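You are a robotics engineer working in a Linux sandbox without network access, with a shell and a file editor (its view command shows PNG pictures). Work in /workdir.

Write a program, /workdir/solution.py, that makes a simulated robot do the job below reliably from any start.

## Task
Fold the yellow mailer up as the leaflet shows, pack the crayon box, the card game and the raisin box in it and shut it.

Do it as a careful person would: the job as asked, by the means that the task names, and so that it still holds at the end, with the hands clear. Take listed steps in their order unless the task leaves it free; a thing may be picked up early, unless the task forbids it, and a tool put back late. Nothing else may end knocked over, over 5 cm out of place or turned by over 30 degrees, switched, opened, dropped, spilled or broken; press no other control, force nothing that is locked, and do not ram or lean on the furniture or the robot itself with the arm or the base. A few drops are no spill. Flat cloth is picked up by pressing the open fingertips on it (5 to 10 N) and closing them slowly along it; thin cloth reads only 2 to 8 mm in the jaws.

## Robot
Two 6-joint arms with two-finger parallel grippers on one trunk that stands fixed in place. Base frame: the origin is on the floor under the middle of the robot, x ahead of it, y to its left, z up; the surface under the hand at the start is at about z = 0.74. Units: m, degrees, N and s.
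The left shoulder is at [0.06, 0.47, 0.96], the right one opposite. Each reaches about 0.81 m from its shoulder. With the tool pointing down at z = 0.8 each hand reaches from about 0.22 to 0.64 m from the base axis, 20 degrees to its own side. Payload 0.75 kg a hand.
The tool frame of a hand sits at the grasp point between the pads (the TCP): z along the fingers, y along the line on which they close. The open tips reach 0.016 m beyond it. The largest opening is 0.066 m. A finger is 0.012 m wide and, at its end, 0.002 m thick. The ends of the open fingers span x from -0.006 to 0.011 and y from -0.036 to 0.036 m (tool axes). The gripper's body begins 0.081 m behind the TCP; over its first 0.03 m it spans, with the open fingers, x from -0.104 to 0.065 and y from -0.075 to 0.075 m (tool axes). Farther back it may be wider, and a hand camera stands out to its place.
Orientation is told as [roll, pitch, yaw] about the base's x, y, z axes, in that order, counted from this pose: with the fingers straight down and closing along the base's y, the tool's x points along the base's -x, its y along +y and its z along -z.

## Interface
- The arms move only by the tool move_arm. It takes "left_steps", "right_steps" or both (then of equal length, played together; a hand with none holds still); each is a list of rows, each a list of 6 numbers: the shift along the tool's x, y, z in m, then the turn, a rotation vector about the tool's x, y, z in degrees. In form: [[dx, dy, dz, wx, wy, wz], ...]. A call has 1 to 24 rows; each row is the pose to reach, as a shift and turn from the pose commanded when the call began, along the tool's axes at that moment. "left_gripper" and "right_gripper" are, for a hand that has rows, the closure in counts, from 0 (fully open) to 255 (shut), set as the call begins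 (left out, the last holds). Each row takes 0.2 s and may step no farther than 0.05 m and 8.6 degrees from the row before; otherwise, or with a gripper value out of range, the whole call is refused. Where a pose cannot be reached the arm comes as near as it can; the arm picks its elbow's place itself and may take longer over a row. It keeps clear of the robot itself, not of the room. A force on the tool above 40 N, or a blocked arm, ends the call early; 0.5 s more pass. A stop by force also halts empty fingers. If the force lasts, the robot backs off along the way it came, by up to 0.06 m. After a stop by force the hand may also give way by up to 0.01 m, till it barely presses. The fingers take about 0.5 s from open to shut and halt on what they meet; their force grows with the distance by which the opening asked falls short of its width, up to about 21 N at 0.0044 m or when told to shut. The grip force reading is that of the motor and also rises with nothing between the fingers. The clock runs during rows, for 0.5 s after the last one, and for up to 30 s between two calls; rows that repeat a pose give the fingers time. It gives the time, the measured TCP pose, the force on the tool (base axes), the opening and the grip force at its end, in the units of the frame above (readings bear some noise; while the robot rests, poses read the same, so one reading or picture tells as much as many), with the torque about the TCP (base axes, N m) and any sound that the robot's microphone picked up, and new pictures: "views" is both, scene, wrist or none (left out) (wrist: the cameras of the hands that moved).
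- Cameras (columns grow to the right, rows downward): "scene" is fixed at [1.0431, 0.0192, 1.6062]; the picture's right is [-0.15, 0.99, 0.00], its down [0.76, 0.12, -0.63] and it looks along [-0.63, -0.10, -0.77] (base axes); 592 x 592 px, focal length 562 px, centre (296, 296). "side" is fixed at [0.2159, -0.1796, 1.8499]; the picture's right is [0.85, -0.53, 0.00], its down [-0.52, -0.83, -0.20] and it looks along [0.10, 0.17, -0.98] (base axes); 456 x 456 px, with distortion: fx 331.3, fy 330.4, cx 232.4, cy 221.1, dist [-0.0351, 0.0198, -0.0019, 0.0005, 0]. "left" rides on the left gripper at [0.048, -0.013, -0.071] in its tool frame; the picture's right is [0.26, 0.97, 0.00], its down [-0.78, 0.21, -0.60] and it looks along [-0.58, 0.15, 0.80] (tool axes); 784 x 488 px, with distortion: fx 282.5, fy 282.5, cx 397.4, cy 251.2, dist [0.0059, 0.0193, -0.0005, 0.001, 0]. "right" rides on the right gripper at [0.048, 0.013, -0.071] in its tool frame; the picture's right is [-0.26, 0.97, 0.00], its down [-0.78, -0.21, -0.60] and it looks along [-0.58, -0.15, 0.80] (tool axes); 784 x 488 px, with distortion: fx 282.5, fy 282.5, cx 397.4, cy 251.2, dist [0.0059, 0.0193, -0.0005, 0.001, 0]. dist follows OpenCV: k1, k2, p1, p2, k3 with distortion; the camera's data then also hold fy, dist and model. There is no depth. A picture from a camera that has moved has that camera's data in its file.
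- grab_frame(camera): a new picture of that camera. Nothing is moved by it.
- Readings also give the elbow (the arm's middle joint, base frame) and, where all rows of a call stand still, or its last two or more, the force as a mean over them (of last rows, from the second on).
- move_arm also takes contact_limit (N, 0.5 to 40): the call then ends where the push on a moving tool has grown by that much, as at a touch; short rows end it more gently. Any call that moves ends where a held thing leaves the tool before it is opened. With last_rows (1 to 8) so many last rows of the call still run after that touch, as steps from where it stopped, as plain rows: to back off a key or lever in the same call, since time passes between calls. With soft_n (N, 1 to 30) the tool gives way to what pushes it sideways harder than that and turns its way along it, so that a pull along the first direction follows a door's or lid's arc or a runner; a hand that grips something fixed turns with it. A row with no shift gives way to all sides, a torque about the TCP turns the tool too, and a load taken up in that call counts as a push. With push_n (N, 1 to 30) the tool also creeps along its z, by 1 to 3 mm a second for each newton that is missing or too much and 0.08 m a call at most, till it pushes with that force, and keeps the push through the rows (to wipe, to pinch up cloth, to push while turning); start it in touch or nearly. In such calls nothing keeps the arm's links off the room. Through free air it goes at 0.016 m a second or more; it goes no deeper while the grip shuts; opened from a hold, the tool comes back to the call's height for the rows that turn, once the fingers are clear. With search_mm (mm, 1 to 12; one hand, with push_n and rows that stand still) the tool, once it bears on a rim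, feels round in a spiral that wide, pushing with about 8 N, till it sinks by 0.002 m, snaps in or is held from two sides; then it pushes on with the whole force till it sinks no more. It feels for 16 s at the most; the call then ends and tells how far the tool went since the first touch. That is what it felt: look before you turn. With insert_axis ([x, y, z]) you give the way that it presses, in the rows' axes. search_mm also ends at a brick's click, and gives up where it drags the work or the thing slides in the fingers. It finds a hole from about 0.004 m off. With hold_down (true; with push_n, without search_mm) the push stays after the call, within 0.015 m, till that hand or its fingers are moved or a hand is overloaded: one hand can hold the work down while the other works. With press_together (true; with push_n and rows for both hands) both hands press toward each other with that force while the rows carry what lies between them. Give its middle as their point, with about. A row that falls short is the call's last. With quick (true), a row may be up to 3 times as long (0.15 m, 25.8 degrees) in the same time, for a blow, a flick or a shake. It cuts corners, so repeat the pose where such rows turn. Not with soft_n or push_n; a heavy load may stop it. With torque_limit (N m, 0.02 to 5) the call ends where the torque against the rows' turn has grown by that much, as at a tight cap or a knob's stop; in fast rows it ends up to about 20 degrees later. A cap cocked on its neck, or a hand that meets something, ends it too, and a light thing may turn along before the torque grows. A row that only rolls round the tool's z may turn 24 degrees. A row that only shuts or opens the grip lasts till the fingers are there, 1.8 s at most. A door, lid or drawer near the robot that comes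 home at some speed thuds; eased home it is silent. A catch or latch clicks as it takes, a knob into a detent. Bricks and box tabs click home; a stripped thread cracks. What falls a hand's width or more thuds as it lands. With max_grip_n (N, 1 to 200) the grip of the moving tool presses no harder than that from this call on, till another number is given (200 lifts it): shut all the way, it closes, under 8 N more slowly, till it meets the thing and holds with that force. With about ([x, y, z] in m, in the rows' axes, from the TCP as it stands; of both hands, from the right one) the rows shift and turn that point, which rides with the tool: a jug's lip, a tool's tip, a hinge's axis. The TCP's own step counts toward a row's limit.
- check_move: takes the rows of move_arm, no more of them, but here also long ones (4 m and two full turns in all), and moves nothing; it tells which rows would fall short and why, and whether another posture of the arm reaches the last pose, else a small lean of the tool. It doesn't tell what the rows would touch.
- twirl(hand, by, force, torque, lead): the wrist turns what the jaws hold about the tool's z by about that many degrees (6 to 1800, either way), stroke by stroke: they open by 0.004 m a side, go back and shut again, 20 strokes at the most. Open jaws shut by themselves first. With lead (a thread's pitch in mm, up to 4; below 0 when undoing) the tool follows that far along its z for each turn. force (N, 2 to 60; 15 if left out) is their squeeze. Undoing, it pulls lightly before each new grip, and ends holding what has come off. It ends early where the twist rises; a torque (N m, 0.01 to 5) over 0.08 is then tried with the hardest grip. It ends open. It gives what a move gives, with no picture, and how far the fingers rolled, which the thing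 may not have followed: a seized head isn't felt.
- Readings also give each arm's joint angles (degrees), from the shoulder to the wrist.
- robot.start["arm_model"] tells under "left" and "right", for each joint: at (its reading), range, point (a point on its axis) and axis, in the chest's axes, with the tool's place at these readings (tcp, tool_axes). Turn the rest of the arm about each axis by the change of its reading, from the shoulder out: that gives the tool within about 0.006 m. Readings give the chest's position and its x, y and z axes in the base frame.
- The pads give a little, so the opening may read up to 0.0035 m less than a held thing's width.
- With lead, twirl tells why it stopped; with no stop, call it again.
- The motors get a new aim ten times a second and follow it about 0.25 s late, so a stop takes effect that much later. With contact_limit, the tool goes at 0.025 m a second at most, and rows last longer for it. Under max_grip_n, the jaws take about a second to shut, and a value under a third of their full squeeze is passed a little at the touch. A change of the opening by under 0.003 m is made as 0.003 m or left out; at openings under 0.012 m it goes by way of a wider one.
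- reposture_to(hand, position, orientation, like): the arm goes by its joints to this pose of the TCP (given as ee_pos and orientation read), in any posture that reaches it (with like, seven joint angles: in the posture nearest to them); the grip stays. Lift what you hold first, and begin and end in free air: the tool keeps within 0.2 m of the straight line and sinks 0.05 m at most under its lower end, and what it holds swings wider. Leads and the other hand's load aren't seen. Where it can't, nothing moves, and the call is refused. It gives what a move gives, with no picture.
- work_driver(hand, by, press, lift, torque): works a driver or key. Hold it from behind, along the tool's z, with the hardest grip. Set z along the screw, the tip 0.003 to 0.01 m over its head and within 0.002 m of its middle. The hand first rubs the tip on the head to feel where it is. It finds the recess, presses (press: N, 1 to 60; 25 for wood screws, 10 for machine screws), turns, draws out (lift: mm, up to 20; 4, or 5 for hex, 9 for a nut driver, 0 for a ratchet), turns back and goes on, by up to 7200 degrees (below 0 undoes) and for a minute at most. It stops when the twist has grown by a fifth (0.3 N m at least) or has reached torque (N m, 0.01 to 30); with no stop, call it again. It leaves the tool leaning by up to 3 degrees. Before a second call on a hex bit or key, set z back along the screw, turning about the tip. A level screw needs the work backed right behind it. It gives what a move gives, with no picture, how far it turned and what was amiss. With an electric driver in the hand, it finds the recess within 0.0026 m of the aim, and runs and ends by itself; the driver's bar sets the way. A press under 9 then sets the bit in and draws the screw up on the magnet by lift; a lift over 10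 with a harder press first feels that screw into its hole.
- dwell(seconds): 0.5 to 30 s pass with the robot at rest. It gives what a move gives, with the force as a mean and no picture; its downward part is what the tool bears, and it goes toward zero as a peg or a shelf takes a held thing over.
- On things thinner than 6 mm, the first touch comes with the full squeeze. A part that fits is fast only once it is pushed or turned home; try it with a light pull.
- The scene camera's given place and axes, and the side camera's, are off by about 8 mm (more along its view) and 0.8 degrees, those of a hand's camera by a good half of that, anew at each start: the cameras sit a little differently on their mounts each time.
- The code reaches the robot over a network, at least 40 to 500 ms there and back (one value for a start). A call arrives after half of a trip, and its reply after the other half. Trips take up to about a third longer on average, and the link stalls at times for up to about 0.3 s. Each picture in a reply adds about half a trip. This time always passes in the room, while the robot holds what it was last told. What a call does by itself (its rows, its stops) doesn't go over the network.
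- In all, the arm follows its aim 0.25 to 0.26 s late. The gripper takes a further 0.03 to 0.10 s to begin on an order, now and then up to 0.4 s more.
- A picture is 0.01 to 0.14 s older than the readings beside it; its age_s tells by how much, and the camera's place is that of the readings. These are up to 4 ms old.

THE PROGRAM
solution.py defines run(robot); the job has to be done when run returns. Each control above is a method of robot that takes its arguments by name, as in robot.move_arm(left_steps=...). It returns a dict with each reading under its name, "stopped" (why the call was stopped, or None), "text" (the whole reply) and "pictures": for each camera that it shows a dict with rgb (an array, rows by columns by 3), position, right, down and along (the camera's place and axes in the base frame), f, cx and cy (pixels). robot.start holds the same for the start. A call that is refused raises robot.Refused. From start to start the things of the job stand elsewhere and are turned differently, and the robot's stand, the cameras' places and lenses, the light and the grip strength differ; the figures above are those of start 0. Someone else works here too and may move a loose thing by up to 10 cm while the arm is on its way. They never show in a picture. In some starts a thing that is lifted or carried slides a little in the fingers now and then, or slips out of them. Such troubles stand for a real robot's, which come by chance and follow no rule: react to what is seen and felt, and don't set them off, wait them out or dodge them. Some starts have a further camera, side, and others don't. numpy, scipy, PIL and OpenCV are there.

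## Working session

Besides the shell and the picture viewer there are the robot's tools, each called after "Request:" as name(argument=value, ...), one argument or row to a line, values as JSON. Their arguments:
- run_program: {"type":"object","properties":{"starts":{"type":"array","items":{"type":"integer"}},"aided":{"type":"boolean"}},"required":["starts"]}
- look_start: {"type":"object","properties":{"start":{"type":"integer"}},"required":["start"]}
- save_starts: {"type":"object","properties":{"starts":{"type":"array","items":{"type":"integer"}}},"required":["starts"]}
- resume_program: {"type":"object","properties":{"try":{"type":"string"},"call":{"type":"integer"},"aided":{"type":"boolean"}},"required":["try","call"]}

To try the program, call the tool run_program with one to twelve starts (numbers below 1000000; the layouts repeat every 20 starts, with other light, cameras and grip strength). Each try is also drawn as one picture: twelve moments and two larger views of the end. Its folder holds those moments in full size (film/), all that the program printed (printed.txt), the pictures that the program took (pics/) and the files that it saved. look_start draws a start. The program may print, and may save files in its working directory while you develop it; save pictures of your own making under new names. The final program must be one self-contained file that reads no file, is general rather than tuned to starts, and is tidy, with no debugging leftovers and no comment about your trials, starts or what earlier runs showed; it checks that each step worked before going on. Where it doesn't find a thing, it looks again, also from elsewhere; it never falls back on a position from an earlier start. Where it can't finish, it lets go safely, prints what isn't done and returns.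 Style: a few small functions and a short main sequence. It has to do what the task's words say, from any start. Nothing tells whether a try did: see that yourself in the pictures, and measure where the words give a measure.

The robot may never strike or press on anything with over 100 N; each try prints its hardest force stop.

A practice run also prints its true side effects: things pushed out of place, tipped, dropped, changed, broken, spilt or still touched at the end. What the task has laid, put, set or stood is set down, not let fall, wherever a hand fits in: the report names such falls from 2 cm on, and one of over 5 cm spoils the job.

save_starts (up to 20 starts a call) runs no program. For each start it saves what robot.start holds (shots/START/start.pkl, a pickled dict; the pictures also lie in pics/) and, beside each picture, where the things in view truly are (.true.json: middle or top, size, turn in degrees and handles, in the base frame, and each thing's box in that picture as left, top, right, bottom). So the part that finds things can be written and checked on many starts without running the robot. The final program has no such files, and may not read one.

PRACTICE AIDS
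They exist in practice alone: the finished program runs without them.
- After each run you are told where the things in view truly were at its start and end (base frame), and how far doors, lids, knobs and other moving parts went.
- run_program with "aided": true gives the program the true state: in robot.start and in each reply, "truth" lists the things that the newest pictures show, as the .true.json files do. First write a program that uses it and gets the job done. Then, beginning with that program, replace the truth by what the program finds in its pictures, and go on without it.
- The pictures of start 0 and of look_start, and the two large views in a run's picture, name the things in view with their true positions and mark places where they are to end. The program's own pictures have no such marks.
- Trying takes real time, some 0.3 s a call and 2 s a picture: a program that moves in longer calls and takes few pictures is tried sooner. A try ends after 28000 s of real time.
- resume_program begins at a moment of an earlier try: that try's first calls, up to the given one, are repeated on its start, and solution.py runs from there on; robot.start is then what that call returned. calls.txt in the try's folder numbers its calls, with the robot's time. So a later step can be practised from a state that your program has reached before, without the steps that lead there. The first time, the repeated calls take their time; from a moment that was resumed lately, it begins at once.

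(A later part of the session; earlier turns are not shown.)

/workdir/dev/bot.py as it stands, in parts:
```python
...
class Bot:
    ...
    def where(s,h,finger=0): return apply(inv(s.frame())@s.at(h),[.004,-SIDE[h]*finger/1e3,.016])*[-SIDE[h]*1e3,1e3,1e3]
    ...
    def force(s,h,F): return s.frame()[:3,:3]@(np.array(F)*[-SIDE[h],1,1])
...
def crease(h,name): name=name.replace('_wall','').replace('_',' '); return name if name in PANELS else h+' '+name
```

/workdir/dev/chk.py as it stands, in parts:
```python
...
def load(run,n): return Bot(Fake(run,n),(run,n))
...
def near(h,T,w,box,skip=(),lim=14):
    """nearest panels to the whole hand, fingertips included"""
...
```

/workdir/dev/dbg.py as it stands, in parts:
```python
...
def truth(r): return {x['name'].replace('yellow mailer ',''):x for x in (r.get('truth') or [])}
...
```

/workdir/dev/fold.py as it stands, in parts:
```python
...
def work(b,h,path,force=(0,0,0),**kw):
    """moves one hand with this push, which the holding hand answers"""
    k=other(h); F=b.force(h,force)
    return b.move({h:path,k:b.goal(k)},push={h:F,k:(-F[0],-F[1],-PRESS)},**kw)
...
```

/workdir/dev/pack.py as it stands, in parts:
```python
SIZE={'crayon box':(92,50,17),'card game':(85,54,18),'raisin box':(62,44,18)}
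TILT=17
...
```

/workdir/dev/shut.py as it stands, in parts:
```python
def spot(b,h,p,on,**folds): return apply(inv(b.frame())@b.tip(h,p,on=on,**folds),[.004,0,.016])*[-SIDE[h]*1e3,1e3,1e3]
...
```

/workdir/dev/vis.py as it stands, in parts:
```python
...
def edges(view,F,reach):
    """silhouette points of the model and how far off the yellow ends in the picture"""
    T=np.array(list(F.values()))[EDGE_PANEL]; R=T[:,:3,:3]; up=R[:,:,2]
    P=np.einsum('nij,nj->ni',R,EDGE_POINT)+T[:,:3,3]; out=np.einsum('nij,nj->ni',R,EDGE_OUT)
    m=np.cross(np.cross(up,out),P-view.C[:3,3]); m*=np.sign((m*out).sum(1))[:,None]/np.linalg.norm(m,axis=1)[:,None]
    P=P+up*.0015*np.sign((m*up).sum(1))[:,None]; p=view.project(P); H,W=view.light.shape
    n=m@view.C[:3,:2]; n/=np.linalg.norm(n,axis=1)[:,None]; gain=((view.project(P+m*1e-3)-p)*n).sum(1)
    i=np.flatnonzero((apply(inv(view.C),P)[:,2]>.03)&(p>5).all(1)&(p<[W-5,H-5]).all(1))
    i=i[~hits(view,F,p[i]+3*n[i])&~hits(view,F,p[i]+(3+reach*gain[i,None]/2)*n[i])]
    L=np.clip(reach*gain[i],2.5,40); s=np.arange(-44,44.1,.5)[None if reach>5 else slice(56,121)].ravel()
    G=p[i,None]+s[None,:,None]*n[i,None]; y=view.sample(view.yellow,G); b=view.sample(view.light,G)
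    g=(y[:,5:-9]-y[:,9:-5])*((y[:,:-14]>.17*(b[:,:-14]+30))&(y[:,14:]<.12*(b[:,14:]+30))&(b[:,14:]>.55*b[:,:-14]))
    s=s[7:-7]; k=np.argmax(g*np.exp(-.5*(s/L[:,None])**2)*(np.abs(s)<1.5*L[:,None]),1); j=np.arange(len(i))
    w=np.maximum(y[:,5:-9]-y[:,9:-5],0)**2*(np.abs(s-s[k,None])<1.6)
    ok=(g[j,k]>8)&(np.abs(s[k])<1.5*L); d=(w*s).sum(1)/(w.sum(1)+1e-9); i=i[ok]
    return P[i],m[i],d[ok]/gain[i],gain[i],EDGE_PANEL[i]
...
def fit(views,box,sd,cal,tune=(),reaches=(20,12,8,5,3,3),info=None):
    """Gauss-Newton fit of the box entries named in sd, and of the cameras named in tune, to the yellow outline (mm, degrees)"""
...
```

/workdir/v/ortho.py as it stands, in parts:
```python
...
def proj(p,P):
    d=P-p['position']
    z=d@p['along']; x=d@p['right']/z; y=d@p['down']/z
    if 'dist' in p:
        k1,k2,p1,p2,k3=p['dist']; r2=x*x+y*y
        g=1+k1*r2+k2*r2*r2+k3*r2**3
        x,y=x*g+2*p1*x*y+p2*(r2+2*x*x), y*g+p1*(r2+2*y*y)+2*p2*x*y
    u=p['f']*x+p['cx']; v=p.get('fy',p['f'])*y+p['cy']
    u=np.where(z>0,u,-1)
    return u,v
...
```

```bash
mkdir -p /workdir/src && cd /workdir/src
cat > p1_arm.py <<'EOF'
"""Folds the yellow mailer, packs the three cartons in it and shuts it.

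Places on the mailer are told in mm in the frame of its base: u to the right, v toward the lid,
z up from the table. Moves are told for the right hand and are mirrored for the left one.
"""
from collections import namedtuple
from itertools import product

import cv2
import numpy as np
from scipy.ndimage import map_coordinates
from scipy.optimize import least_squares
from scipy.spatial.transform import Rotation

HANDS = ('left', 'right')
SIDE = {'left': 1.0, 'right': -1.0}
OTHER = {'left': 'right', 'right': 'left'}


class Mishap(Exception):
    """A move went wrong; the step can be tried again."""


class Failure(Exception):
    """The job cannot go on."""


# ---------------------------------------------------------------- geometry

DOWN = np.diag([-1.0, 1.0, -1.0])
ACROSS = np.array([[0, 1, 0], [1, 0, 0], [0, 0, -1.0]])


def unit(angle):
    return np.array([np.cos(np.radians(angle)), np.sin(np.radians(angle))])


def wrap(angle, period=360):
    return (angle + period / 2) % period - period / 2


def rot(axis, angle):
    c, s = unit(angle)
    return np.array({'x': [[1, 0, 0], [0, c, -s], [0, s, c]],
                     'y': [[c, 0, s], [0, 1, 0], [-s, 0, c]],
                     'z': [[c, -s, 0], [s, c, 0], [0, 0, 1]]}[axis])


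def to_rotvec(R):
    return Rotation.from_matrix(R).as_rotvec(degrees=True)


def from_rotvec(w):
    return Rotation.from_rotvec(w, degrees=True).as_matrix()


def pose(p, R=np.eye(3)):
    T = np.eye(4)
    T[:3, :3], T[:3, 3] = R, p
    return T


def inv(T):
    return pose(-T[:3, :3].T @ T[:3, 3], T[:3, :3].T)


def apply(T, points):
    return np.asarray(points, float) @ T[:3, :3].T + T[:3, 3]


def raised(T, dz):
    return pose([0, 0, dz]) @ T


def between(A, B, t):
    D = inv(A) @ B
    return A @ pose(t * D[:3, 3], from_rotvec(t * to_rotvec(D[:3, :3])))


def steps_needed(A, B, step, turn):
    D = inv(A) @ B
    size = max(np.linalg.norm(D[:3, 3]) / step, np.linalg.norm(to_rotvec(D[:3, :3])) / turn)
    return max(1, int(np.ceil(size - 1e-6)))


def aim(heading, lean, roll):
    """A tool leaning so that its tip leads toward heading; at roll 0 its camera is underneath."""
    return rot('z', heading) @ rot('y', -lean) @ DOWN @ rot('z', roll)


# ---------------------------------------------------------------- the arms

FINGERTIP = np.array([0.004, 0, 0.016])
WRIST_TO_TCP = 0.1997
TOOL = np.array([[0, 0, 1.0], [0, 1, 0], [-1, 0, 0]])
LIMITS = np.array([[-175, -104, 2, -175, -105, -175], [175, 70, 178, 175, 126, 175]])
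PLAY = np.array([0.12, 0.83, 0.45, 0.33, 0.28, 0.35])  # degrees lost to friction
SAG = np.array([0, 0.24, -0.22, 1.3, 0.6, 9.0])  # degrees per N m of the arm's weight
STIFFNESS = np.array([50, 265, 227, 10, 37, 10.0])  # N m per radian


def shoulder(hand):
    return np.array([0.06, 0.47 * SIDE[hand], 0.96])


def chain(hand, q):
    """The tool's pose at these joint angles, a point on each joint's axis, and the axes."""
    waist = rot('z', q[0])
    upper = waist @ rot('y', q[1])
    fore = upper @ rot('y', q[2] - 90)
    rolled = fore @ rot('x', q[3])
    bent = rolled @ rot('y', q[4])
    base = shoulder(hand)
    elbow = base + upper @ [0.06, 0, 0.3]
    wrist = elbow + fore @ [0.3, 0, 0]
    tool = pose(wrist + bent[:, 0] * WRIST_TO_TCP, bent @ rot('x', q[5]) @ TOOL)
    axes = [waist[:, 2], waist[:, 1], waist[:, 1], fore[:, 0], rolled[:, 1], bent[:, 0]]
    return tool, np.array([base, base, elbow, wrist, wrist, wrist]), np.array(axes)


def fk(hand, q):
    return chain(hand, q)[0]


def ik(hand, T, near=None):
    """Joint angles for a tool pose, with the wrist posture nearest to near; None if too far."""
    d = T[:3, 3] - T[:3, 2] * WRIST_TO_TCP - shoulder(hand)
    far, upper, fore = np.linalg.norm(d), np.hypot(0.06, 0.3), 0.3
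    if far > upper + fore - 1e-4:
        return None
    lift = np.arccos(d[2] / far) - np.arccos((upper**2 + far**2 - fore**2) / (2 * upper * far))
    bend = np.arccos((far**2 - upper**2 - fore**2) / (2 * upper * fore))
    crook = np.arctan2(0.06, 0.3)
    arm = np.degrees([np.arctan2(d[1], d[0]), lift - crook, bend + crook])
    M = (rot('z', arm[0]) @ rot('y', arm[1] + arm[2] - 90)).T @ T[:3, :3] @ TOOL.T
    wrist = np.degrees([np.arctan2(M[1, 0], -M[2, 0]), np.arccos(np.clip(M[0, 0], -1, 1)),
                        np.arctan2(M[0, 1], M[0, 2])])
    if near is not None:
        changes = [wrap(w - near[3:]) for w in (wrist, wrist * [1, -1, 1] + [180, 0, 180])]
        wrist = near[3:] + min(changes, key=lambda change: np.abs(change).sum())
    return np.r_[arm, wrist]


def within_limits(q, margin):
    return q is not None and np.all((q > LIMITS[0] + margin) & (q < LIMITS[1] - margin))


def deflection(hand, q, force):
    """How far the joints sag under the arm's weight, and how far they give to push with force."""
    tool, points, axes = chain(hand, q)
    body = points[3] + tool[:3, 2] * 0.08
    weights = [(points[1:3].mean(0), 7.8, 2), (points[2:4].mean(0), 5.9, 4), (body, 8.8, 6),
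               (body - tool[:3, 0] * 0.06, 1.5, 6)]

    def torque(at, load):
        return (np.cross(at - points, load) * axes).sum(1)

    sag = SAG * sum(torque(at, [0, 0, -w]) * (np.arange(6) < joints) for at, w, joints in weights)
    return sag, np.degrees(torque(apply(tool, [0, 0, 0.016]), force) / STIFFNESS)


class Arm:
    """What is known of one soft arm: its command, and how its joints miss what they are told."""

    def __init__(self, hand):
        self.hand = hand
        self.command = self.target = None
        self.offset = np.zeros(6)  # true minus read joint angles
        self.bias = np.array([0, -0.75, 0.5, -0.2 * SIDE[hand], 0.55, 0.2 * SIDE[hand]])
        self.direction = np.zeros(6)
        self.push = np.zeros(3)

    def true_pose(self, q):
        return fk(self.hand, q + self.offset)

    def solve(self, T, near=None):
        q = ik(self.hand, T, None if near is None else near + self.offset)
        if q is None or not within_limits(q - self.offset, 2):
            raise Mishap(f'the {self.hand} hand cannot reach its place')
        return q - self.offset

    def leg(self, q, T, count, by_joints):
        """Joint angles on the way from q to the pose T."""
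        parts, start, path = np.arange(1, count + 1) / count, self.true_pose(q), [q]
        if by_joints:
            return list(q + (self.solve(T) - q) * parts[:, None])
        for t in parts:
            path.append(self.solve(between(start, T, t), path[-1]))
        if np.abs(np.diff(path, axis=0)).max() > 60:
            raise Mishap(f'the {self.hand} wrist would flip over')
        return path[1:]

    def commands(self, path, push):
        """The commands that make the arm follow a path and push with this force."""
        direction, out = self.direction, []
        for i, (before, q) in enumerate(zip(path, path[1:])):
            sag, give = deflection(self.hand, q, push if i else (push + self.push) / 2)
            drive = q - before + np.where(np.abs(q - before) < 0.02, give, 0)
            direction = np.clip(direction + drive / 0.08, -1, 1)
            out.append(fk(self.hand, q - self.bias - sag + PLAY * direction + give))
        self.direction, self.push, self.target = direction, push, path[-1]
        return out


class Arms:
    """Moves both arms to true poses."""

    def __init__(self, robot):
        self.robot, self.reading, self.clicks = robot, dict(robot.start), 0
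        self.arm = {hand: Arm(hand) for hand in HANDS}
        self.forget_commands()

    def call(self, name, **arguments):
        try:
            reply = getattr(self.robot, name)(**arguments)
        except self.robot.Refused as refusal:
            self.forget_commands()
            raise Mishap(f'{name} was refused: {refusal}') from refusal
        self.reading.update(reply)
        self.clicks += str(reply.get('heard')).count('click')
        return reply

    def wait(self, seconds):
        if seconds:
            self.call('dwell', seconds=seconds)

    def read_pose(self, hand):
        turn = Rotation.from_euler('xyz', self.reading[f'{hand}_orientation'], degrees=True)
        return pose(self.reading[f'{hand}_ee_pos'], turn.as_matrix() @ DOWN)

    def joints(self, hand):
        s = -SIDE[hand]
        coarse = np.delete(self.reading[f'{hand}_joint angles'], 2) * [s, 1, 1, s, 1, s]
        fine = ik(hand, self.read_pose(hand), coarse)
        return coarse if fine is None or np.abs(fine - coarse).max() > 1.5 else fine

    def at(self, hand):
        return self.arm[hand].true_pose(self.joints(hand))

    def goal(self, hand):
        return self.arm[hand].true_pose(self.arm[hand].target)

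    def opening(self, hand):
        return self.reading[f'{hand}_width'] * 1e3

    def forget_commands(self):
        """After a stop the robot's commands are only about known."""
        self.unsure = set(HANDS)
        for hand, arm in self.arm.items():
            arm.command, arm.target, arm.push = self.read_pose(hand), self.joints(hand), np.zeros(3)

    def renew_command(self, hand):
        """In free air, gives an arm an absolute command, so that it is known exactly again."""
        T = self.arm[hand].command
        angles = Rotation.from_matrix(T[:3, :3] @ DOWN).as_euler('xyz', degrees=True)
        self.call('reposture_to', hand=hand, position=T[:3, 3].tolist(),
                  orientation=angles.tolist(), like=list(self.reading[f'{hand}_joint angles']))
        self.unsure.discard(hand)

    def plan(self, ways, step, turn, by_joints):
        """Joint paths of equal length through each hand's poses."""
        ways = {hand: way if isinstance(way, list) else [way] for hand, way in ways.items()}
        paths = {hand: [self.arm[hand].target] for hand in ways}
        for i in range(max(map(len, ways.values()))):
            legs = [(self.arm[hand], paths[hand], way[min(i, len(way) - 1)])
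                    for hand, way in ways.items()]
            counts = [steps_needed(arm.true_pose(path[-1]), T, step, turn) for arm, path, T in legs]
            if by_joints:
                counts += [int(np.abs(arm.solve(T) - path[-1]).max() / turn) + 1
                           for arm, path, T in legs]
            for arm, path, T in legs:
                path += arm.leg(path[-1], T, max(counts), by_joints)
        return paths

    def play(self, commands, grip, views, options):
        """Sends commanded poses as rows, in as many calls as that takes."""
        rows = [{hand: self.arm[hand].command for hand in commands}]
        for poses in zip(*commands.values()):
            last, to = rows[-1], dict(zip(commands, poses))
            count = max(steps_needed(last[hand], to[hand], 0.049, 8.5) for hand in to)
            rows += [{hand: between(last[hand], to[hand], (i + 1) / count) for hand in to}
                     for i in range(count)]
        for first in range(1, len(rows), 24):
            arguments = dict(options)
            for hand in commands:
                shifts = [inv(rows[first - 1][hand]) @ row[hand] for row in rows[first:first + 24]]
                arguments[f'{hand}_steps'] = [np.r_[D[:3, 3], to_rotvec(D[:3, :3])].tolist()
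                                              for D in shifts]
                self.arm[hand].command = rows[first + len(shifts) - 1][hand]
                if first == 1 and hand in grip:
                    arguments[f'{hand}_gripper'] = max(0, round(255 * (1 - grip[hand] / 66)))
            if views and first + 24 >= len(rows):
                arguments['views'] = views
            reply = self.call('move_arm', **arguments)
            if reply['stopped'] or 'short' in reply['text']:
                self.forget_commands()
                raise Mishap(reply['stopped'] or 'a move fell short')
        return reply

    def move(self, ways, grip=None, push=None, step=30, turn=5.5, rest=1, by_joints=False,
             free=False, views=None, **options):
        """Takes hands through poses, step mm and turn degrees a row, and stays for rest rows.

        grip is the opening in mm and push the force on the work. Moves through free air
        teach the arms' bias.
        """
        paths = self.plan(ways, step / 1e3, turn, by_joints)
        commands = {hand: self.arm[hand].commands(path + path[-1:] * rest,
                                                  np.array((push or {}).get(hand, (0, 0, 0.0))))
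                    for hand, path in paths.items()}
        reply = self.play(commands, grip or {}, views, options)
        for hand in paths if free else ():
            arm = self.arm[hand]
            miss = np.clip(self.joints(hand) - arm.target, -1, 1)
            arm.bias = arm.bias + 0.6 * miss * (np.abs(arm.direction) > 0.99)
        return reply

    def fly(self, ways, **options):
        for hand in sorted(self.unsure & set(ways)):
            self.renew_command(hand)
        return self.move(ways, by_joints=True, free=True, step=45, turn=8, **options)

    def jaws(self, hand, opening, rest=2, **options):
        self.play({hand: [self.arm[hand].command] * (1 + rest)}, {hand: opening}, None, options)


EOF
cat > p2_model.py <<'EOF'
# ---------------------------------------------------------------- the mailer's shape

TABLE = 0.74
HALF_CARD = 0.0015
Panel = namedtuple('Panel', 'parent hinge outward outline')


def both_halves(half):
    return half + [(-u, v) for u, v in half[::-1]]


def blank_panels():
    """The panels of the flat blank; each has the name of the crease that it turns on."""
    panels = {
        'base': Panel(None, (0, 0), (0, 1), both_halves([(98.3, -56.5), (98.3, 56.5)])),
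        'front': Panel('base', (0, -56.5), (0, -1), both_halves(
            [(4, -111.5), (9, -115), (11, -121), (94.8, -121), (94.8, -56.5)])),
        'back': Panel('base', (0, 56.5), (0, 1), both_halves([(94.8, 56.5), (94.8, 121.7)])),
        'lid': Panel('back', (0, 121.7), (0, 1), both_halves([(88, 121.7), (88, 231)])),
        'tuck': Panel('lid', (0, 231), (0, 1), both_halves(
            [(82, 231), (82, 266), (80.5, 275), (76, 283.5), (68, 288), (60, 289.4)]))}
    ear = [(94.8, 59), (143, 59), (147, 63), (147, 103), (122, 117.5), (94.8, 119)]
    wing = [(87, 125), (96.5, 126.2), (109.5, 132), (123, 144), (142.5, 170), (142.5, 204.2),
            (87, 224.3)]
    for hand in HANDS:
        s = -SIDE[hand]
        for name, parent, outline in (
                ('front_ear', 'front', [(u, -v) for u, v in ear]),
                ('back_ear', 'back', ear),
                ('wing', 'lid', wing),
                ('outer', 'base', [(98.3, -57.5), (163.4, -57.5), (163.4, 57.5), (98.3, 57.5)]),
                ('top', f'{hand} outer', [(163.4, -53.5), (170, -53.5), (170, 53.5), (163.4, 53.5)]),
                ('inner', f'{hand} top', [(170, -53.5), (232.8, -50.5), (232.8, 50.5), (170, 53.5)])):
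            panels[f'{hand} {name}'] = Panel(parent, (s * outline[0][0], 0), (s, 0),
                                             [(s * u, v) for u, v in outline])
    return panels


PANELS = blank_panels()
CREASES = list(PANELS)[1:]
CORNERS = {name: np.pad(panel.outline, ((0, 0), (0, 1))) / 1e3 for name, panel in PANELS.items()}


def crease_of(hand, name):
    return name if name in PANELS else f'{hand} {name}'


def rides_on(panel, crease):
    return panel is not None and (panel == crease or rides_on(PANELS[panel].parent, crease))


def blank_maps():
    """Points along the outlines (panel, place, outward way), and which panel covers each mm."""
    rows, cover = [], np.full((600, 600), -1, 'i2')
    for i, corners in enumerate(CORNERS.values()):
        outline = np.round(corners[:, :2] * 1e3 + 300).astype('i4')
        cv2.fillPoly(cover, [outline], i)
        up = [0, 0, np.sign(cv2.contourArea(outline, True))]
        for start, side in zip(corners, np.roll(corners, -1, 0) - corners):
            length = np.linalg.norm(side)
            rows += [np.r_[i, start + side * s / length, np.cross(side, up) / length]
                     for s in np.arange(0.003, length - 0.002, 0.004)]
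    rows = np.array(rows)
    return rows[:, 0].astype(int), rows[:, 1:4], rows[:, 4:], cover


EDGE_PANEL, EDGE_POINT, EDGE_OUTWARD, COVER = blank_maps()
CARRIES = {crease: np.array([rides_on(panel, crease) for panel in PANELS]) for crease in CREASES}


def panel_at(points):
    """The number of the panel at these places (m) of the flat blank, or -1."""
    index = np.clip(np.round(points[..., :2] * 1e3 + 300), 0, 599).astype(int)
    return COVER[index[..., 1], index[..., 0]]


def flat_blank(x, y, yaw):
    """A state of the mailer: where its base lies, and the angle of each crease."""
    return dict(dict.fromkeys(CREASES, 0.0), x=x, y=y, z=TABLE + HALF_CARD, yaw=yaw)


def panel_frames(box):
    """The pose of each panel's middle plane, and each crease's axis with a point on it."""
    frames, hinges = {'base': pose([box['x'], box['y'], box['z']], rot('z', box['yaw']))}, {}
    for name in CREASES:
        parent, hinge, outward, _ = PANELS[name]
        axis, point = np.array([outward[1], -outward[0], 0.0]), np.r_[hinge, 0] / 1e3
        turn = from_rotvec(axis * box[name])
        frames[name] = frames[parent] @ pose(point - turn @ point, turn)
        hinges[name] = frames[parent][:3, :3] @ axis, apply(frames[parent], point)
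    return frames, hinges


EOF
cat > p3_vision.py <<'EOF'
# ---------------------------------------------------------------- seeing the mailer

CELL = 0.005
CELLS = np.stack(np.meshgrid(np.arange(-0.1, 0.9, CELL), np.arange(-0.7, 0.7, CELL), [TABLE + 0.003],
                             indexing='ij'), -1)[:, :, 0]
# Likely errors of a camera's mount (mm, degrees) and, for a hand's camera, of the arm's joints.
HAND_CAMERA_ERROR = np.array([4, 4, 4, 0.5, 0.5, 0.5, 0.5, 0.3, 0.3, 1.5, 1.5, 1.5])
FIXED_CAMERA_ERROR = np.array([8, 8, 12, 0.8, 0.8, 0.8])


def cell_of(points):
    index = np.round((np.asarray(points)[..., :2] - CELLS[0, 0, :2]) / CELL).astype(int)
    return tuple(np.moveaxis(np.clip(index, 0, np.array(CELLS.shape[:2]) - 1), -1, 0))


def grown(cells, margin):
    size = 2 * round(margin / CELL) + 1
    return cv2.dilate(cells.astype('f4'), cv2.getStructuringElement(cv2.MORPH_ELLIPSE, (size, size)))


def blank_cells(x, y, yaw):
    return panel_at((CELLS - [x, y, 0]) @ rot('z', yaw)) >= 0


def sample(image, pixels):
    return map_coordinates(image, [pixels[..., 1], pixels[..., 0]], order=1)


def is_card(yellow, light, limit=0.17):
    return yellow > limit * (light + 30)


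class View:
    """An undistorted picture with its camera."""

    def __init__(self, name, picture, joints, errors):
        self.name, self.joints = name, joints
        self.lens = np.array([[picture['f'], 0, picture['cx'] - 0.5],
                              [0, picture.get('fy', picture['f']), picture['cy'] - 0.5], [0, 0, 1]])
        rgb = cv2.undistort(np.ascontiguousarray(picture['rgb']), self.lens,
                            np.array(picture.get('dist', [0] * 5), float))
        self.rgb = cv2.GaussianBlur(rgb.astype('f4'), (0, 0), 0.7)
        self.yellow, self.light = self.rgb[..., :2].min(-1) - self.rgb[..., 2], self.rgb.sum(-1)
        U, _, V = np.linalg.svd(np.array([picture['right'], picture['down'], picture['along']]).T)
        self.told = pose(picture['position'], U @ V)
        self.correct(errors)

    def correct(self, errors):
        error = errors[self.name]
        self.camera = self.told @ pose(error[:3] / 1e3, from_rotvec(error[3:6]))
        if self.joints is not None:
            read, true = fk(self.name, self.joints), fk(self.name, self.joints + error[6:])
            self.camera = true @ inv(read) @ self.camera
        self.eye, self.axes = self.camera[:3, 3], self.camera[:3, :3]

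    def project(self, points):
        seen = (points - self.eye) @ self.axes @ self.lens.T
        return seen[..., :2] / np.maximum(seen[..., 2:], 1e-3)

    def rays(self, pixels):
        return np.c_[pixels, np.ones(len(pixels))] @ np.linalg.inv(self.lens).T @ self.axes.T

    def shows(self, points):
        pixels, corner = self.project(points), np.array(self.light.shape[::-1]) - 5
        ahead = (points - self.eye) @ self.axes[:, 2] > 0.03
        return ahead & (pixels > 5).all(-1) & (pixels < corner).all(-1)

    def evidence(self):
        """1 where the picture shows card, -1 where it plainly does not, 0 where it is too dark."""
        card = is_card(self.yellow, self.light)
        bare = ~card & (self.light > (0.75 * np.median(self.light[card]) if card.any() else 200))
        return card.astype('f4') - bare


def meets_card(view, frames, pixels):
    rays, met = view.rays(pixels), np.zeros(len(pixels), bool)
    for i, T in enumerate(frames.values()):
        eye, ray = apply(inv(T), view.eye), rays @ T[:3, :3]
        far = -eye[2] / (ray[:, 2] + 1e-12)
        met |= (far > 0) & (panel_at(eye + far[:, None] * ray) == i)
    return met


def yellow_end(view, pixels, normals, reach):
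    """How many pixels along these normals the yellow ends, and where such an end is found."""
    half = np.ceil(1.5 * reach.max(initial=0)) + 6
    along = np.arange(-half, half + 0.1, 0.5)
    lines = pixels[:, None] + along[None, :, None] * normals[:, None]
    yellow, light = sample(view.yellow, lines), sample(view.light, lines)
    along, fall, reach = along[7:-7], yellow[:, 5:-9] - yellow[:, 9:-5], reach[:, None]
    ends = (is_card(yellow, light)[:, :-14] & ~is_card(yellow, light, 0.12)[:, 14:]
            & (light[:, 14:] > 0.55 * light[:, :-14]) & (fall > 8) & (np.abs(along) < 1.5 * reach))
    best = along[np.argmax(fall * ends * np.exp(-0.5 * (along / reach)**2), 1)]
    weight = np.maximum(fall, 0)**2 * (np.abs(along - best[:, None]) < 1.6)
    return (weight * along).sum(1) / (weight.sum(1) + 1e-9), ends.any(1)


def outline_misses(view, frames, reach):
    """Points of the model's silhouette, their normals, misses (mm), pixels per mm and panels."""
    T = np.array(list(frames.values()))[EDGE_PANEL]
    points = np.einsum('nij,nj->ni', T[:, :3, :3], EDGE_POINT) + T[:, :3, 3]
    outward, up = np.einsum('nij,nj->ni', T[:, :3, :3], EDGE_OUTWARD), T[:, :3, 2]
    normals = np.cross(np.cross(up, outward), points - view.eye)
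    normals *= (np.sign((normals * outward).sum(1)) / np.linalg.norm(normals, axis=1))[:, None]
    points = points + up * HALF_CARD * np.sign((normals * up).sum(1))[:, None]
    pixels, across = view.project(points), normals @ view.axes[:, :2]
    across /= np.linalg.norm(across, axis=1)[:, None] + 1e-12
    scale = ((view.project(points + normals / 1e3) - pixels) * across).sum(1)
    i = np.flatnonzero(view.shows(points))
    for beyond in (0, reach / 2):
        i = i[~meets_card(view, frames, pixels[i] + (3 + beyond * scale[i, None]) * across[i])]
    miss, found = yellow_end(view, pixels[i], across[i], np.clip(reach * scale[i], 2.5, 28))
    i = i[found]
    return points[i], normals[i], miss[found] / scale[i], scale[i], EDGE_PANEL[i]


def fit_outline(views, box, spread, errors, tune=(), reaches=(12, 8, 5, 3, 3)):
    """Fits the entries of box named in spread, and the errors of the cameras named in tune."""
    box, keys = dict(box), list(spread)
    start, units = np.array([box[k] for k in keys]), [1e-3 if len(k) == 1 else 1 for k in keys]
    ends = np.cumsum([len(keys)] + [len(errors[camera]) for camera in tune])
    slots = {camera: slice(*ends[i:i + 2]) for i, camera in enumerate(tune)}
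    prior = np.concatenate([list(spread.values())] + [
        HAND_CAMERA_ERROR if camera in HANDS else FIXED_CAMERA_ERROR for camera in tune])**-2.0
    change = np.concatenate([np.zeros(len(keys))] + [errors[camera] for camera in tune])
    for reach in reaches:
        frames, hinges = panel_frames(box)
        normal, pull = np.diag(prior), -prior * change
        for view in views:
            view.correct(errors)
            points, normals, miss, scale, panel = outline_misses(view, frames, reach)
            of_box, of_camera = outline_slopes(view, frames, hinges, points, normals, panel)
            slopes = np.zeros((len(points), len(change)))
            slopes[:, :len(keys)] = np.transpose([of_box[k] for k in keys])
            if view.name in tune:
                slopes[:, slots[view.name]] = of_camera
            noise = (0.6 / scale)**2 + 0.36 + (reach / 6)**2
            weight = 0.2 / (noise + miss**2 / 2.25)
            shake = of_camera[:, :6]  # each picture has a small error of its own
            own = shake.T * weight @ shake + np.diag(np.repeat([0.4, 0.08], 3)**-2)
            weighted = slopes.T * weight
            weighted -= weighted @ shake @ np.linalg.solve(own, shake.T * weight)
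            normal, pull = normal + weighted @ slopes, pull + weighted @ miss
        change = change + np.linalg.solve(normal, pull)
        box.update(zip(keys, start + change[:len(keys)] * units))
        errors.update({camera: change[slot] for camera, slot in slots.items()})
    return box


def outline_slopes(view, frames, hinges, points, normals, panel):
    """How far silhouette points move (mm) per mm or degree of the mailer and of the camera."""
    def turned(axis, point):
        return (np.cross(axis, points - point) * normals).sum(1) * np.radians(1e3)

    of_box = {crease: turned(*hinges[crease]) * CARRIES[crease][panel] for crease in CREASES}
    of_box.update(zip('xyz', normals.T), yaw=turned([0, 0, 1], frames['base'][:3, 3]))
    pivots = [(axis, view.eye) for axis in view.axes.T]
    if view.joints is not None:
        _, joint_points, joint_axes = chain(view.name, view.joints)
        pivots += zip(joint_axes, joint_points)
    return of_box, -np.column_stack([normals @ view.axes] + [turned(*pivot) for pivot in pivots])


def match_silhouette(views, box, choices):
    """Of the choices for each entry of box, those whose silhouette covers the yellow best."""
    maps, box, start = [view.evidence()[::2, ::2] for view in views], dict(box), box
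    total = sum((evidence > 0).sum() for evidence in maps) + 1

    def score(key, value):
        frames, sum_ = panel_frames({**box, key: value})[0], 0
        corners = [apply(T, CORNERS[name]) for name, T in frames.items()]
        for view, evidence in zip(views, maps):
            shape = np.zeros(evidence.shape, 'u1')
            for outline in corners:
                cv2.fillPoly(shape, [np.clip(view.project(outline) * 4, -2e4, 2e4).astype('i4')],
                             1, shift=3)
            sum_ += evidence[shape > 0].sum()
        return sum_ / total - 0.008 * abs(value - start[key]) / np.ptp(choices[key])

    for key in list(choices) * 2:
        box[key] = max([box[key], *choices[key]], key=lambda value: score(key, value))
    return box


def votes_from_above(views, images):
    """The mean of what the pictures that have a say tell about each cell of the table."""
    votes = np.array([sample(image, view.project(CELLS)) * view.shows(CELLS)
                      for view, image in zip(views, images)])
    return (votes.sum(0) / np.maximum(np.abs(votes).sum(0), 1)).astype('f4')


def find_blank(views):
    """Where the flat blank lies, or None."""
    votes, best = votes_from_above(views, [view.evidence() for view in views]), (0.3, None)
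    offsets = np.moveaxis(np.mgrid[-62:63, -62:63], 0, -1) * CELL
    for yaw in range(-270, 90, 4):
        shape = (panel_at(offsets @ rot('z', yaw)[:2, :2]) >= 0).astype('f4')
        pattern = (2 * shape - grown(shape, 0.02)) / shape.sum()
        score = cv2.filter2D(votes, -1, pattern, borderType=cv2.BORDER_CONSTANT)
        if score.max() > best[0]:
            best = score.max(), flat_blank(*CELLS.reshape(-1, 3)[score.argmax(), :2], yaw)
    return best[1]


def find_leaflet(views):
    """The cells that the leaflet covers, told by its being as bright in blue as the card in red."""
    images = []
    for view in views:
        card = is_card(view.yellow, view.light)
        red = np.median(view.rgb[card][:, 0]) if card.any() else 255
        pale = view.rgb.min(-1) / red
        images.append((pale > 0.9) * 1.0 - ((pale > 0.45) & (pale < 0.8) & ~card))
    white = ((votes_from_above(views, images) > 0.3) & (CELLS[..., 0] > 0.45)).astype('u1')
    white = cv2.morphologyEx(white, cv2.MORPH_CLOSE, np.ones((3, 3)))
    cells = np.zeros_like(white)
    for outline in cv2.findContours(white, cv2.RETR_EXTERNAL, cv2.CHAIN_APPROX_SIMPLE)[0]:
        if cv2.contourArea(outline) * CELL**2 > 0.012:
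            cv2.fillConvexPoly(cells, cv2.convexHull(outline), 1)
    return cells > 0


# ---------------------------------------------------------------- seeing the cartons

Carton = namedtuple('Carton', 'size hue')
CARTONS = {'crayon box': Carton((0.092, 0.050, 0.017), 122),
           'card game': Carton((0.085, 0.054, 0.018), 218),
           'raisin box': Carton((0.062, 0.044, 0.018), 357)}
COMPASS = unit(np.arange(0, 360, 12))


def carton_corners(name, place):
    return apply(place, np.array(list(product((-0.5, 0.5), (-0.5, 0.5), (0, 1)))) * CARTONS[name].size)


def carton_cells(name, place):
    return (np.abs(apply(inv(place), CELLS)[..., :2]) < np.array(CARTONS[name].size[:2]) / 2).all(-1)


def coloured_patches(view, hue):
    hsv = cv2.cvtColor(view.rgb, cv2.COLOR_RGB2HSV)
    tinted = ((np.abs(wrap(hsv[..., 0] - hue)) < 22) & (hsv[..., 1] > 0.33)
              & (hsv[..., 1] * hsv[..., 2] > 13)).astype('u1')
    tinted = cv2.morphologyEx(tinted, cv2.MORPH_CLOSE, np.ones((5, 5)))
    outlines = cv2.findContours(tinted, cv2.RETR_EXTERNAL, cv2.CHAIN_APPROX_SIMPLE)[0]
    return [hull[:, 0] for hull in map(cv2.convexHull, outlines) if cv2.contourArea(hull) > 80]


def fit_carton(view, name, patch, floor):
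    """How badly (mm) a carton lying at this height fits a patch, and its place."""
    ray = view.rays([(patch.min(0) + patch.max(0)) / 2])[0]
    middle = view.eye + ray * (floor + 0.01 - view.eye[2]) / min(ray[2], -1e-3)
    scale = view.lens[0, 0] / ((middle - view.eye) @ view.axes[:, 2]) / 1e3
    if not (0.15 < middle[0] < 0.72 and abs(middle[1]) < 0.62 and 30 < np.ptp(patch, axis=0).max() / scale < 200):
        return np.inf, None
    extent = (patch @ COMPASS).max(0)

    def place(guess):
        return pose([guess[0] / 1e3, guess[1] / 1e3, floor], rot('z', guess[2]))

    def misses(guess):
        return ((view.project(carton_corners(name, place(guess))) @ COMPASS).max(0) - extent) / scale

    best = min((least_squares(misses, np.r_[middle[:2] * 1e3, yaw], max_nfev=25)
                for yaw in (10, 70, 130)), key=lambda fit: fit.cost)
    return np.sqrt(np.mean(best.fun**2)) + 1 / scale, place(best.x)


def find_carton(views, name, floor, tolerance):
    """The place of a carton (the middle of its underside, x along its length), or None."""
    fits = [fit_carton(view, name, patch, floor)
            for view in views for patch in coloured_patches(view, CARTONS[name].hue)]
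    return min(fits + [(tolerance, None)], key=lambda fit: fit[0])[1]


EOF
cat > t_items.py <<'EOF'
for f in ('p1_arm','p2_model','p3_vision'): exec(open('/workdir/src/%s.py'%f).read())
import pickle,time
T=pickle.load(open('../dev/truth.pkl','rb')); E={c:np.zeros(12 if c in HANDS else 6) for c in HANDS+('scene','side')}
for s in range(20):
    r=pickle.load(open('../shots/%d/start.pkl'%s,'rb')); V=[View(c,p,None,E) for c,p in r['pictures'].items()]; out=[]
    for n in CARTONS:
        o=[]
        for v in V:
            for p in coloured_patches(v,CARTONS[n].hue):
                c,P=fit_carton(v,n,p,.74)
                if c<9: o.append((c,v.name[:2],np.hypot(*(P[:2,3]-T[s][n]['centre'][:2]))*1e3,wrap(np.degrees(np.arctan2(P[1,0],P[0,0]))-T[s][n]['yaw'],180)))
        o.sort(); bad=[x for x in o if x[2]>45]
        out.append((' %.1f %s d%.0f a%.0f'%o[0] if o else ' none')+(' BAD%.1f'%bad[0][0] if bad else ''))
    print(s,'|'.join(out))
EOF
python3 t_items.py
```

```text
0  3.6 le d17 a-1| none| 2.1 ri d18 a-0
1  none| none| 1.9 ri d15 a4
2  4.5 sc d29 a-1| none| 2.0 ri d28 a-3 BAD6.4
3  3.9 sc d9 a0| 1.8 ri d7 a1| 1.9 ri d11 a2
4  1.7 le d10 a-1| 8.2 sc d32 a0| 5.4 ri d18 a1
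5  none| none| 2.5 ri d11 a-3 BAD7.0
6  none| 7.2 ri d11 a-3| 1.8 sc d11 a1
7  8.0 sc d6 a-3| 2.5 ri d16 a-0| 4.3 le d23 a-10
8  none| 1.8 le d19 a2| 2.6 sc d3 a-1
9  6.5 le d33 a-6| 2.5 ri d7 a-3| 1.8 ri d12 a-1
10  2.7 sc d13 a0| 2.6 ri d17 a-5| 3.3 ri d33 a-4
11  none| 2.1 sc d4 a0| 2.2 sc d5 a-1
12  none| 2.5 le d30 a-5| 2.3 sc d19 a-0
13  7.3 le d11 a-4| 5.9 ri d38 a1| 2.2 le d15 a-3
14  none| none| 2.0 ri d16 a-1
15  8.2 le d20 a-9| 2.3 sc d10 a1| 1.9 sc d9 a-0
16  2.6 le d7 a1| none| 3.3 ri d21 a0
17  8.6 le d11 a9| 3.4 ri d21 a-4| 2.8 ri d19 a-6
18  none| none| 2.2 ri d8 a1
19  none| 6.8 ri d15 a3| 1.9 ri d12 a0
```

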